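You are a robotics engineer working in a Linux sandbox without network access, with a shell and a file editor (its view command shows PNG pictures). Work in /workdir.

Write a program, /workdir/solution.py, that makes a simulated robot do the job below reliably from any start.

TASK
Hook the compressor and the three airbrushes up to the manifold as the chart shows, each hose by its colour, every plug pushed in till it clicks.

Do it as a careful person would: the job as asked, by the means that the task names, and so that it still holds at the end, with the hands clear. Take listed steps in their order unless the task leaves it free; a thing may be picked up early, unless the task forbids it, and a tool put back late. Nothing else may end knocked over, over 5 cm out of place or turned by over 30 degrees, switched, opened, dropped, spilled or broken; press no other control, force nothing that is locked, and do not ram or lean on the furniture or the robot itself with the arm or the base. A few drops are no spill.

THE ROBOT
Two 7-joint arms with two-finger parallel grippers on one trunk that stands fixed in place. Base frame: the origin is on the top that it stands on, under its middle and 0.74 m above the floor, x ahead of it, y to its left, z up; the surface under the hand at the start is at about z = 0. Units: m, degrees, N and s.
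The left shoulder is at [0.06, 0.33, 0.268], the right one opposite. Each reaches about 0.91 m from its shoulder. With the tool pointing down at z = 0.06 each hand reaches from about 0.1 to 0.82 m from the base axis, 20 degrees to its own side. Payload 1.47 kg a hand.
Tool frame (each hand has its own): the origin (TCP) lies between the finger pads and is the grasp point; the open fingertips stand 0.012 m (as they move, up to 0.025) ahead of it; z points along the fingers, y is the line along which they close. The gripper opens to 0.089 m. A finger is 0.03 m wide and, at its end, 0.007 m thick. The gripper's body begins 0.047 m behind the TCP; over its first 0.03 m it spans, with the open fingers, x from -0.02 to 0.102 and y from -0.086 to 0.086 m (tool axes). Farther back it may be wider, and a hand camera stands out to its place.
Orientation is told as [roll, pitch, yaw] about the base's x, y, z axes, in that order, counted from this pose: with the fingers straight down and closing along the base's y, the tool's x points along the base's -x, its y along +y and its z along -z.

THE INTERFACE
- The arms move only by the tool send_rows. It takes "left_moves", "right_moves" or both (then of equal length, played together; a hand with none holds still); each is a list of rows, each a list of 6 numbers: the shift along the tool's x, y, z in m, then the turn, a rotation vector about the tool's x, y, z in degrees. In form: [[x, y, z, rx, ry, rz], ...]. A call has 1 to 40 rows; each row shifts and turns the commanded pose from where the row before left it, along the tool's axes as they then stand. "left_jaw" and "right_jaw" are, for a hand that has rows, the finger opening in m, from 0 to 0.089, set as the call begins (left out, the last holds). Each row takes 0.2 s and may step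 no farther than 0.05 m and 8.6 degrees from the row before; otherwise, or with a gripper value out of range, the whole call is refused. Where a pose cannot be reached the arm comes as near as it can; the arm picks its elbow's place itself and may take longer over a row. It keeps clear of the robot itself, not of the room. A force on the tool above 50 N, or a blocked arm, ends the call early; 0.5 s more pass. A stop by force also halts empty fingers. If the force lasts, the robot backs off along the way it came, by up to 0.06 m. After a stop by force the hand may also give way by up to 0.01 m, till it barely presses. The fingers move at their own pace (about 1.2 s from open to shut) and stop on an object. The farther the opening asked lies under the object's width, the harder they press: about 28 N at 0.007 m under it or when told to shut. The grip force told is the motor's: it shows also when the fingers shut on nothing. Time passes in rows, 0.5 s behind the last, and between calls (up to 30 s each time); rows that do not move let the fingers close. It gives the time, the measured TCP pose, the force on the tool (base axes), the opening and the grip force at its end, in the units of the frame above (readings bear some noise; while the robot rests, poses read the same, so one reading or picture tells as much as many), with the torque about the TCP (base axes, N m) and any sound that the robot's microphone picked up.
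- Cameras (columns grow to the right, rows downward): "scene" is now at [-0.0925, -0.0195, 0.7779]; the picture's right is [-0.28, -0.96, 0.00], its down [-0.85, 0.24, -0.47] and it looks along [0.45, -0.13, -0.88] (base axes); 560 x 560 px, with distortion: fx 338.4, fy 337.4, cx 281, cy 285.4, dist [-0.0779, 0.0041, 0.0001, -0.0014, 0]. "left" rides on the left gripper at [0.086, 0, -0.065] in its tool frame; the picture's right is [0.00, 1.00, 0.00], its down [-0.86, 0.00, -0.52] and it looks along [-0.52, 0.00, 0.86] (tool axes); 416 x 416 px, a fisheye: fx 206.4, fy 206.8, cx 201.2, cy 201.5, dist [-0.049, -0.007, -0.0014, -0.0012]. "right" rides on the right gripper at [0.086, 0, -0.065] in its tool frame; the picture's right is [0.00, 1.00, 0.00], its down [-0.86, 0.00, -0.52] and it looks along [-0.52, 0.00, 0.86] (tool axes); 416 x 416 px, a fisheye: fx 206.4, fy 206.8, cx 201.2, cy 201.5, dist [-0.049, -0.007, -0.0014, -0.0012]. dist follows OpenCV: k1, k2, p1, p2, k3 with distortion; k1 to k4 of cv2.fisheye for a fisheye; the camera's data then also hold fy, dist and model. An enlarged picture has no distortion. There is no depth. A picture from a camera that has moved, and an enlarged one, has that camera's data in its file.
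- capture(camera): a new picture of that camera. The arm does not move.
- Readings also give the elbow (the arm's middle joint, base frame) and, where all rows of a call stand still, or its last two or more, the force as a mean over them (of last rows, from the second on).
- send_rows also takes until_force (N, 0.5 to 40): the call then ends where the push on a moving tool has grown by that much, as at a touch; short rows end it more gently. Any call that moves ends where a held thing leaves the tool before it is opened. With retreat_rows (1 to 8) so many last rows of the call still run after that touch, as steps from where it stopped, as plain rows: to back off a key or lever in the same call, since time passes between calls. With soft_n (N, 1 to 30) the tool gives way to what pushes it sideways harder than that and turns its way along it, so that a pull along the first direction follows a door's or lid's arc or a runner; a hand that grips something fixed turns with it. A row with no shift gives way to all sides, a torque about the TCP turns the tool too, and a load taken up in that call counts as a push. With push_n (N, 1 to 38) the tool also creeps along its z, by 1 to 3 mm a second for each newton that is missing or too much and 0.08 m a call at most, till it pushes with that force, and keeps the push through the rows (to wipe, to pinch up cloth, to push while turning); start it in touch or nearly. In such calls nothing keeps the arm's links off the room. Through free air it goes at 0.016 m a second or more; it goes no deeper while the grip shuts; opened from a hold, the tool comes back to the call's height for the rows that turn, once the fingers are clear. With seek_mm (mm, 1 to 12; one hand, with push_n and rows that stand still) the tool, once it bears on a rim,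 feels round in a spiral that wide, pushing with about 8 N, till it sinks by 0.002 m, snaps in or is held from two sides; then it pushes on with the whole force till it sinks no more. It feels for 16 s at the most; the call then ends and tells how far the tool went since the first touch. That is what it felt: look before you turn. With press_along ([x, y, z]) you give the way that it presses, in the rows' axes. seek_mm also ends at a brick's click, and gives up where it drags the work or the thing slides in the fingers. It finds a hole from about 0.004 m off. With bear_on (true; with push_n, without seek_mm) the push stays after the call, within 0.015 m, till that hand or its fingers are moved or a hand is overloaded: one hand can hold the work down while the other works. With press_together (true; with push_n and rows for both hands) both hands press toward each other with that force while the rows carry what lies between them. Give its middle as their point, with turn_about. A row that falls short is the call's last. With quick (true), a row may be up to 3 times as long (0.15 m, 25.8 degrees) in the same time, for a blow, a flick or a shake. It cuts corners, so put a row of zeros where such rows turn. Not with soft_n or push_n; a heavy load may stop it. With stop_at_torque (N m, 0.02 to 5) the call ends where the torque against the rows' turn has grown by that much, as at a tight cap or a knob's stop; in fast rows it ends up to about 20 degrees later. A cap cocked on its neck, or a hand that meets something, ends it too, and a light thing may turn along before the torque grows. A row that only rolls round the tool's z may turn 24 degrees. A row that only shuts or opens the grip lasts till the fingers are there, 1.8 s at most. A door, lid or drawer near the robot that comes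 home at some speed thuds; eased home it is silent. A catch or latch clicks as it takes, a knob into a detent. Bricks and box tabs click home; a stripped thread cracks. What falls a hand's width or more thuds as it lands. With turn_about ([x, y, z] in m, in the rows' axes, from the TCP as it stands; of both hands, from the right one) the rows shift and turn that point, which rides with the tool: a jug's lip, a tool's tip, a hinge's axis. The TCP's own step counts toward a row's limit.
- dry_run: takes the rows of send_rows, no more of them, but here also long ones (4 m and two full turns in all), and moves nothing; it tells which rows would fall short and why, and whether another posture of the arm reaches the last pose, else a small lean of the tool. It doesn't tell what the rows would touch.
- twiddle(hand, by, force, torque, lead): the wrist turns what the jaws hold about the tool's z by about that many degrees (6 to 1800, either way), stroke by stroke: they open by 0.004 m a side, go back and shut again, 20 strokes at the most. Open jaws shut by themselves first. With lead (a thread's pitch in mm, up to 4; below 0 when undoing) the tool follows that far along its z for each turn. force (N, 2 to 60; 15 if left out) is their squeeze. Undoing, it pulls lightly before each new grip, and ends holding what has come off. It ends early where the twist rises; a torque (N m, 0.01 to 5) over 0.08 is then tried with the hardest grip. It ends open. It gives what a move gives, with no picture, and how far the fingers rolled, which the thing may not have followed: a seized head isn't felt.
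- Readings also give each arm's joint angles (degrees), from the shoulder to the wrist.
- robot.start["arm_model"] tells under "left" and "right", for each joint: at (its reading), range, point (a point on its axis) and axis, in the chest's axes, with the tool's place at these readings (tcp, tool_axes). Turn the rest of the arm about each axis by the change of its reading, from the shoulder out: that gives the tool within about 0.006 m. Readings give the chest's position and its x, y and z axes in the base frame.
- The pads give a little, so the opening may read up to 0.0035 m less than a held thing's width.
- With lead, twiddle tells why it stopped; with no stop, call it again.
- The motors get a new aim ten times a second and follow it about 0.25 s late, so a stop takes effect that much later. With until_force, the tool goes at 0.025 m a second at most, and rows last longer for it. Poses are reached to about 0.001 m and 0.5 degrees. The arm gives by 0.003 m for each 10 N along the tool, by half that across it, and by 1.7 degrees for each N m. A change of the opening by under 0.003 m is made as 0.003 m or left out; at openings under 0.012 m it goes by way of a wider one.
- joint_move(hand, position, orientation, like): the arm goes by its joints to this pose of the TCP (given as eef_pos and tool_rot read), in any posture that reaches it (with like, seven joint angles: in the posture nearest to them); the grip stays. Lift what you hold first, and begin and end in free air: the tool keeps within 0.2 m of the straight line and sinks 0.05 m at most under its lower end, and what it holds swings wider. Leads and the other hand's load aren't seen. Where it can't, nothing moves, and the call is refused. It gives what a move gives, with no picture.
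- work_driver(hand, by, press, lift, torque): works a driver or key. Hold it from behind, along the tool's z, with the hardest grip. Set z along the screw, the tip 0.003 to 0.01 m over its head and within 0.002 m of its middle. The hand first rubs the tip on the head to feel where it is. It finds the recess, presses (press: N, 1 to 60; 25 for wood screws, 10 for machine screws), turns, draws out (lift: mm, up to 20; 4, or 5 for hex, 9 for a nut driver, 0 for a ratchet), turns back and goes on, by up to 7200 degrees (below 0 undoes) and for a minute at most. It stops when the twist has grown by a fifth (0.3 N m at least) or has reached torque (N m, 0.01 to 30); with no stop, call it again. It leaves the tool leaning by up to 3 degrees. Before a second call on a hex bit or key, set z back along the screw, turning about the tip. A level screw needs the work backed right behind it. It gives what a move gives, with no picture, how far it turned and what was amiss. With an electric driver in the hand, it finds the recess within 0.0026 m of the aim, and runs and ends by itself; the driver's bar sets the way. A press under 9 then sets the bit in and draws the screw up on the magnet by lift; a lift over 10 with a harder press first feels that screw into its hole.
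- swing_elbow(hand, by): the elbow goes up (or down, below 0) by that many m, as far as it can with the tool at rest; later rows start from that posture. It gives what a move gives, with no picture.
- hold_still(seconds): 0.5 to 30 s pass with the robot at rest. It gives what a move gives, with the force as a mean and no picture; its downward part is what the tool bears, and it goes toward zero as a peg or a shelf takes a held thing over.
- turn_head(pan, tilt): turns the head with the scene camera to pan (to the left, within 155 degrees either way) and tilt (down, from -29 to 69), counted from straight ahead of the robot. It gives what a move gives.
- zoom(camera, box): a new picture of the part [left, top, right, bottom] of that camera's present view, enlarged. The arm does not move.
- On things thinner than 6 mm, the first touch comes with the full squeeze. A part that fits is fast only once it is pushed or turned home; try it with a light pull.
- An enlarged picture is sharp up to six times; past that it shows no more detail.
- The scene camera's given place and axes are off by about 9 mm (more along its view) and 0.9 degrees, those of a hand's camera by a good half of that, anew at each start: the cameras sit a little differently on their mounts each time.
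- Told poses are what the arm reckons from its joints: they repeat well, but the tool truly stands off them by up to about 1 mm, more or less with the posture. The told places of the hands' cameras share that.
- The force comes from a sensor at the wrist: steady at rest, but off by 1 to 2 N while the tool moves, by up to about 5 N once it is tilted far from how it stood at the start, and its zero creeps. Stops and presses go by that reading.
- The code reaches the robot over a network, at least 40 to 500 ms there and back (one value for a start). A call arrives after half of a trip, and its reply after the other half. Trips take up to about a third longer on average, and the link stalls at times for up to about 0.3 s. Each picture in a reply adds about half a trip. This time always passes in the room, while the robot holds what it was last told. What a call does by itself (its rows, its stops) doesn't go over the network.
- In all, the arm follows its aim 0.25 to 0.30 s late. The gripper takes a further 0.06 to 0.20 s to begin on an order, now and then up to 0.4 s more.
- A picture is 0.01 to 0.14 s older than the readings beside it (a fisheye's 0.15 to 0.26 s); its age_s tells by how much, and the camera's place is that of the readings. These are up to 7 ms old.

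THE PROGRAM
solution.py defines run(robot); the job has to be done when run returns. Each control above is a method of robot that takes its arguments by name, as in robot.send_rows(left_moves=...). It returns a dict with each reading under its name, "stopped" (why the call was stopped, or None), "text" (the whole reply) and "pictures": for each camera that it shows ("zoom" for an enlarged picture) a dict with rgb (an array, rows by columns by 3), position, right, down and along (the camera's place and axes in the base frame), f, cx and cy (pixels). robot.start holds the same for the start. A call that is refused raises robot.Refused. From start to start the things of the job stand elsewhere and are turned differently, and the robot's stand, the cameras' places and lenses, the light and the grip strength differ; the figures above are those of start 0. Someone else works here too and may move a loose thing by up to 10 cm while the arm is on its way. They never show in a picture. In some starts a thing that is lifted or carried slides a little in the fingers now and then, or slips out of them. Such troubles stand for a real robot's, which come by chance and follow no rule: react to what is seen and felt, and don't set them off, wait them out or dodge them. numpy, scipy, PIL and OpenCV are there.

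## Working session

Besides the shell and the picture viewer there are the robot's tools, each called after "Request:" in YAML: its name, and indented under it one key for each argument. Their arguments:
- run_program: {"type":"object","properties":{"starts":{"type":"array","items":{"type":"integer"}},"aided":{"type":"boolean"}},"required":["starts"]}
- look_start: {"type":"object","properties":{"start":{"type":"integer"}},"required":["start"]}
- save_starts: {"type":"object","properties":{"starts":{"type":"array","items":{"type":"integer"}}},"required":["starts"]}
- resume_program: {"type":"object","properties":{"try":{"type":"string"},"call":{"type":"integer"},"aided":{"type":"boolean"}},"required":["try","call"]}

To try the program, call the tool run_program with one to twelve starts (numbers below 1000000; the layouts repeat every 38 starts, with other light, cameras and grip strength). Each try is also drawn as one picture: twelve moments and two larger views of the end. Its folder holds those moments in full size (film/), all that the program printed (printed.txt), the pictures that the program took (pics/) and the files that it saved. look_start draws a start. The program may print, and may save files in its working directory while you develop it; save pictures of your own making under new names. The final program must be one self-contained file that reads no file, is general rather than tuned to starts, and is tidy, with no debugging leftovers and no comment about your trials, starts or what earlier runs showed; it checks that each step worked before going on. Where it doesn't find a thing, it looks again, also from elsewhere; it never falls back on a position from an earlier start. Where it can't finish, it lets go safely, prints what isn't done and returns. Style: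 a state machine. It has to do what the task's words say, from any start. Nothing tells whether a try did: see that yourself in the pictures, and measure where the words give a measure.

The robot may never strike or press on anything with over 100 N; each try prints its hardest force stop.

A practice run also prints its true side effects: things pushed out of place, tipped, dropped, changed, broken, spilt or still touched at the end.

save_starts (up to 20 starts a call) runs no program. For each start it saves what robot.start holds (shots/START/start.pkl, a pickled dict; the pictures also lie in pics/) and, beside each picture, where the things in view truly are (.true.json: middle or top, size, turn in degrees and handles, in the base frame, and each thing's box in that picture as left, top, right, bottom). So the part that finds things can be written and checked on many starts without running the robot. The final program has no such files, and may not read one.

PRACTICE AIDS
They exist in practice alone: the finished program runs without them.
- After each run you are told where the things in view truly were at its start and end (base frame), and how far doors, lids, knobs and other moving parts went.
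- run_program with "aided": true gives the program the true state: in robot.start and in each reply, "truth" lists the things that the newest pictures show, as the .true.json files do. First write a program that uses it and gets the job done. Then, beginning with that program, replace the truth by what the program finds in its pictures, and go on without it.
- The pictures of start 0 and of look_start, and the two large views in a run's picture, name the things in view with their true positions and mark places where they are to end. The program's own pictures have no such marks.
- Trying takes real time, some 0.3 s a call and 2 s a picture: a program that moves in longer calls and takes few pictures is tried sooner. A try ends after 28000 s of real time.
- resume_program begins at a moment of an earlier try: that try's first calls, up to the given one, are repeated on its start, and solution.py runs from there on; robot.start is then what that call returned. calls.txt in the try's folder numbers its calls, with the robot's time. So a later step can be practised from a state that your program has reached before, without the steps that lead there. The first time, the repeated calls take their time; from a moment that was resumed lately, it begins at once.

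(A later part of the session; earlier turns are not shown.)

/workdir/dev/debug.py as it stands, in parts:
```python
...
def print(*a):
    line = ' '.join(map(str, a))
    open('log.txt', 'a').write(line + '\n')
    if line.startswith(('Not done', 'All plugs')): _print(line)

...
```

View /workdir/v/final.png

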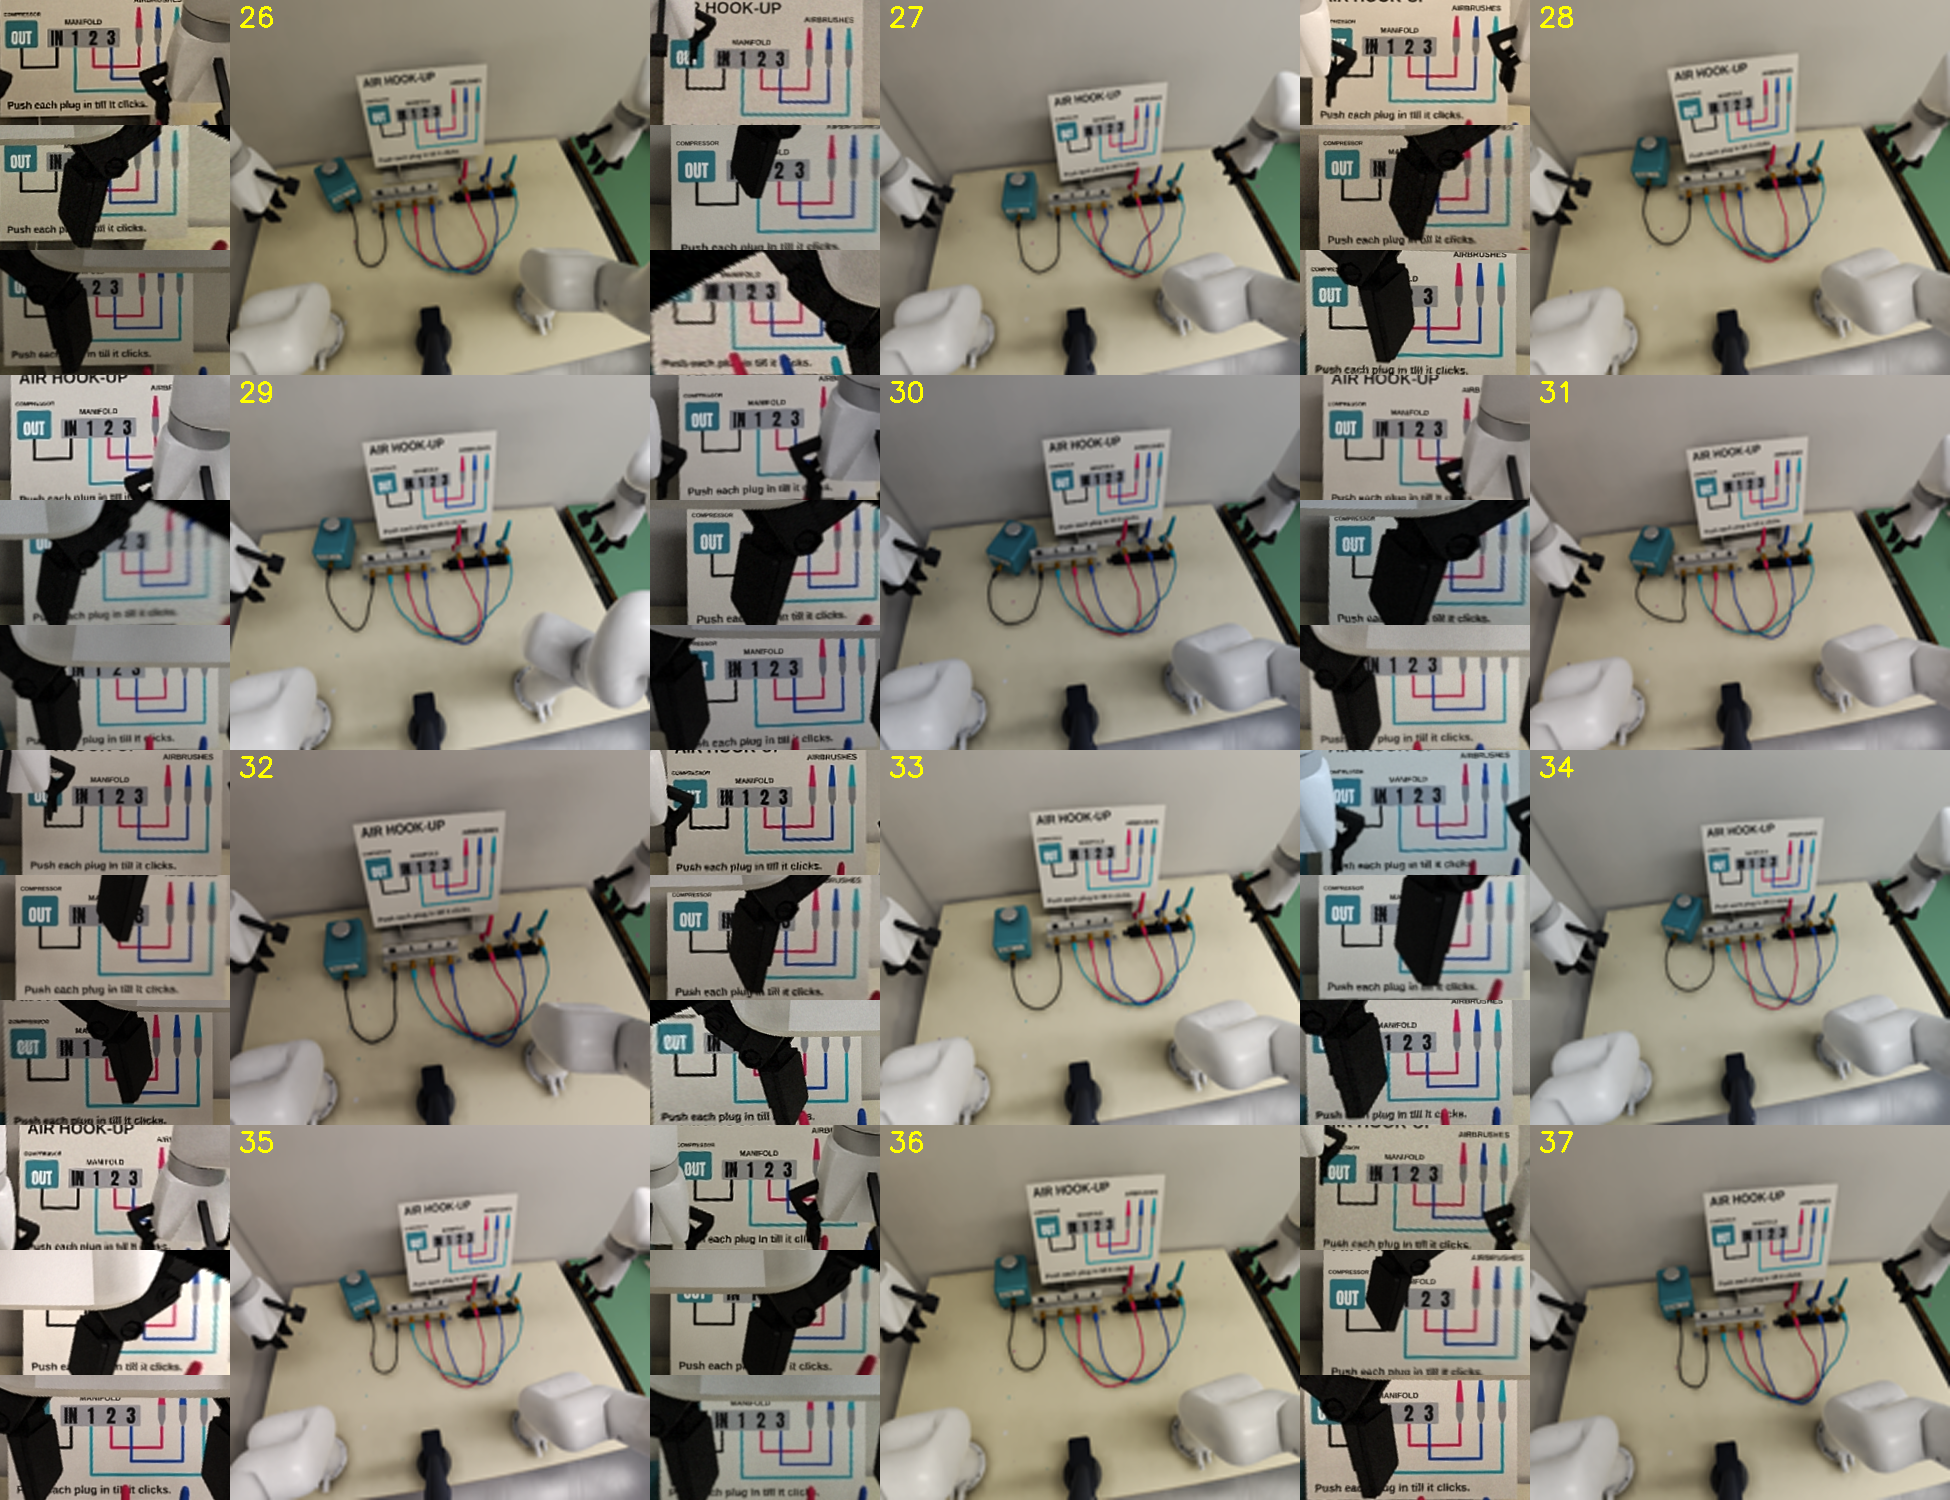

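```bash
cd /workdir && md5sum solution.py && python3 -c "import ast;ast.parse(open('solution.py').read());print('parses')" && wc -l solution.py && grep -nE "open\(|np\.load|imread|pickle|imwrite|\.save\(|truth" solution.py; ls -d runs/062_*; for d in runs/062_*; do echo "== $d"; tail -n 6 $d/printed.txt; done
```

```text
3bffa07abbbeba245d321578cbc1bd4e  solution.py
parses
2080 solution.py
runs/062_start26
runs/062_start27
runs/062_start28
runs/062_start29
runs/062_start30
runs/062_start31
runs/062_start32
runs/062_start33
runs/062_start34
runs/062_start35
runs/062_start36
runs/062_start37
== runs/062_start26
port 2: the pink plug is in
port 1: the teal plug is in
pink airbrush: the pink plug is in
blue airbrush: the blue plug is in
teal airbrush: the teal plug is in
All plugs have clicked in.
== runs/062_start27
port 1: the teal plug is in
fetch: the right hand was held up on its way, or lost its load
fetch: the right hand was held up on its way, or lost its load
teal airbrush: the teal plug is in
blue airbrush: the blue plug is in
All plugs have clicked in.
== runs/062_start28
port 2: the pink plug is in
port 1: the teal plug is in
pink airbrush: the pink plug is in
blue airbrush: the blue plug is in
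teal airbrush: the teal plug is in
All plugs have clicked in.
== runs/062_start29
pick: there is no room for the fingers
blue airbrush: the blue plug is in
fetch: there is no room for the fingers
teal airbrush: the teal plug is in
pink airbrush: the pink plug is in
All plugs have clicked in.
== runs/062_start30
port 2: the pink plug is in
port 1: the teal plug is in
pink airbrush: the pink plug is in
blue airbrush: the blue plug is in
teal airbrush: the teal plug is in
All plugs have clicked in.
== runs/062_start31
port 1: the teal plug is in
pink airbrush: the pink plug is in
pick: there is no room for the fingers
blue airbrush: the blue plug is in
teal airbrush: the teal plug is in
All plugs have clicked in.
== runs/062_start32
fetch: there is no room for the fingers
port 1: the teal plug is in
pink airbrush: the pink plug is in
blue airbrush: the blue plug is in
teal airbrush: the teal plug is in
All plugs have clicked in.
== runs/062_start33
port 1: the teal plug is in
compressor: the black plug is in
pink airbrush: the pink plug is in
blue airbrush: the blue plug is in
teal airbrush: the teal plug is in
All plugs have clicked in.
== runs/062_start34
port 2: the pink plug is in
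port 1: the teal plug is in
pink airbrush: the pink plug is in
blue airbrush: the blue plug is in
teal airbrush: the teal plug is in
All plugs have clicked in.
== runs/062_start35
fetch: there is no room for the fingers
port 1: the teal plug is in
pink airbrush: the pink plug is in
blue airbrush: the blue plug is in
teal airbrush: the teal plug is in
All plugs have clicked in.
== runs/062_start36
port 2: the pink plug is in
port 1: the teal plug is in
pink airbrush: the pink plug is in
blue airbrush: the blue plug is in
teal airbrush: the teal plug is in
All plugs have clicked in.
== runs/062_start37
port 2: the pink plug is in
port 1: the teal plug is in
pink airbrush: the pink plug is in
blue airbrush: the blue plug is in
teal airbrush: the teal plug is in
All plugs have clicked in.
```

View /workdir/v/final.png

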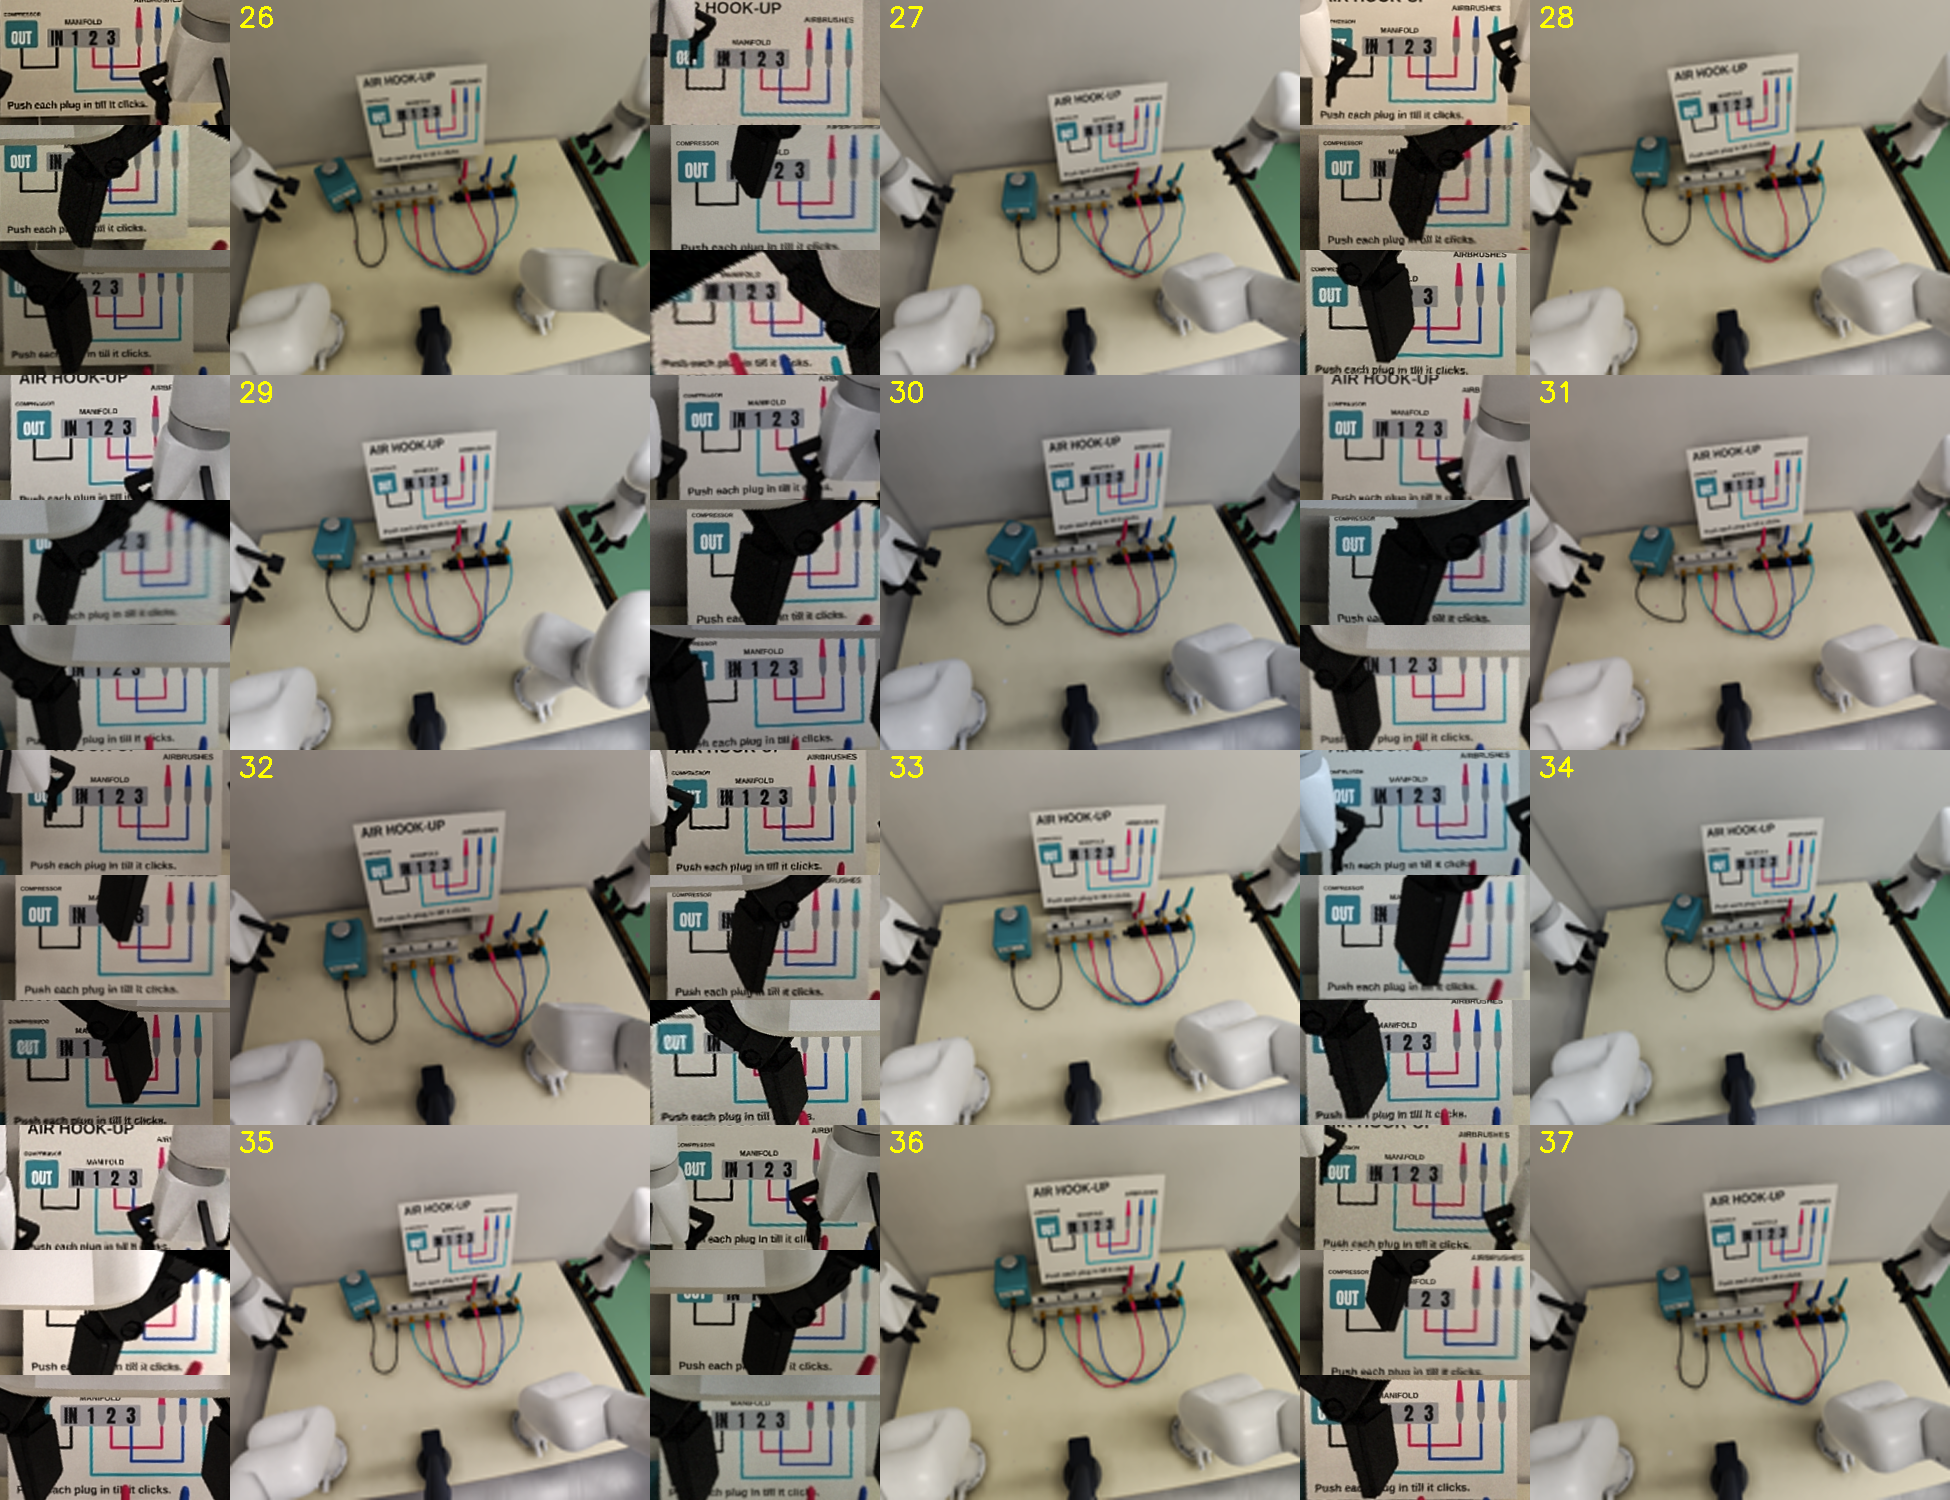

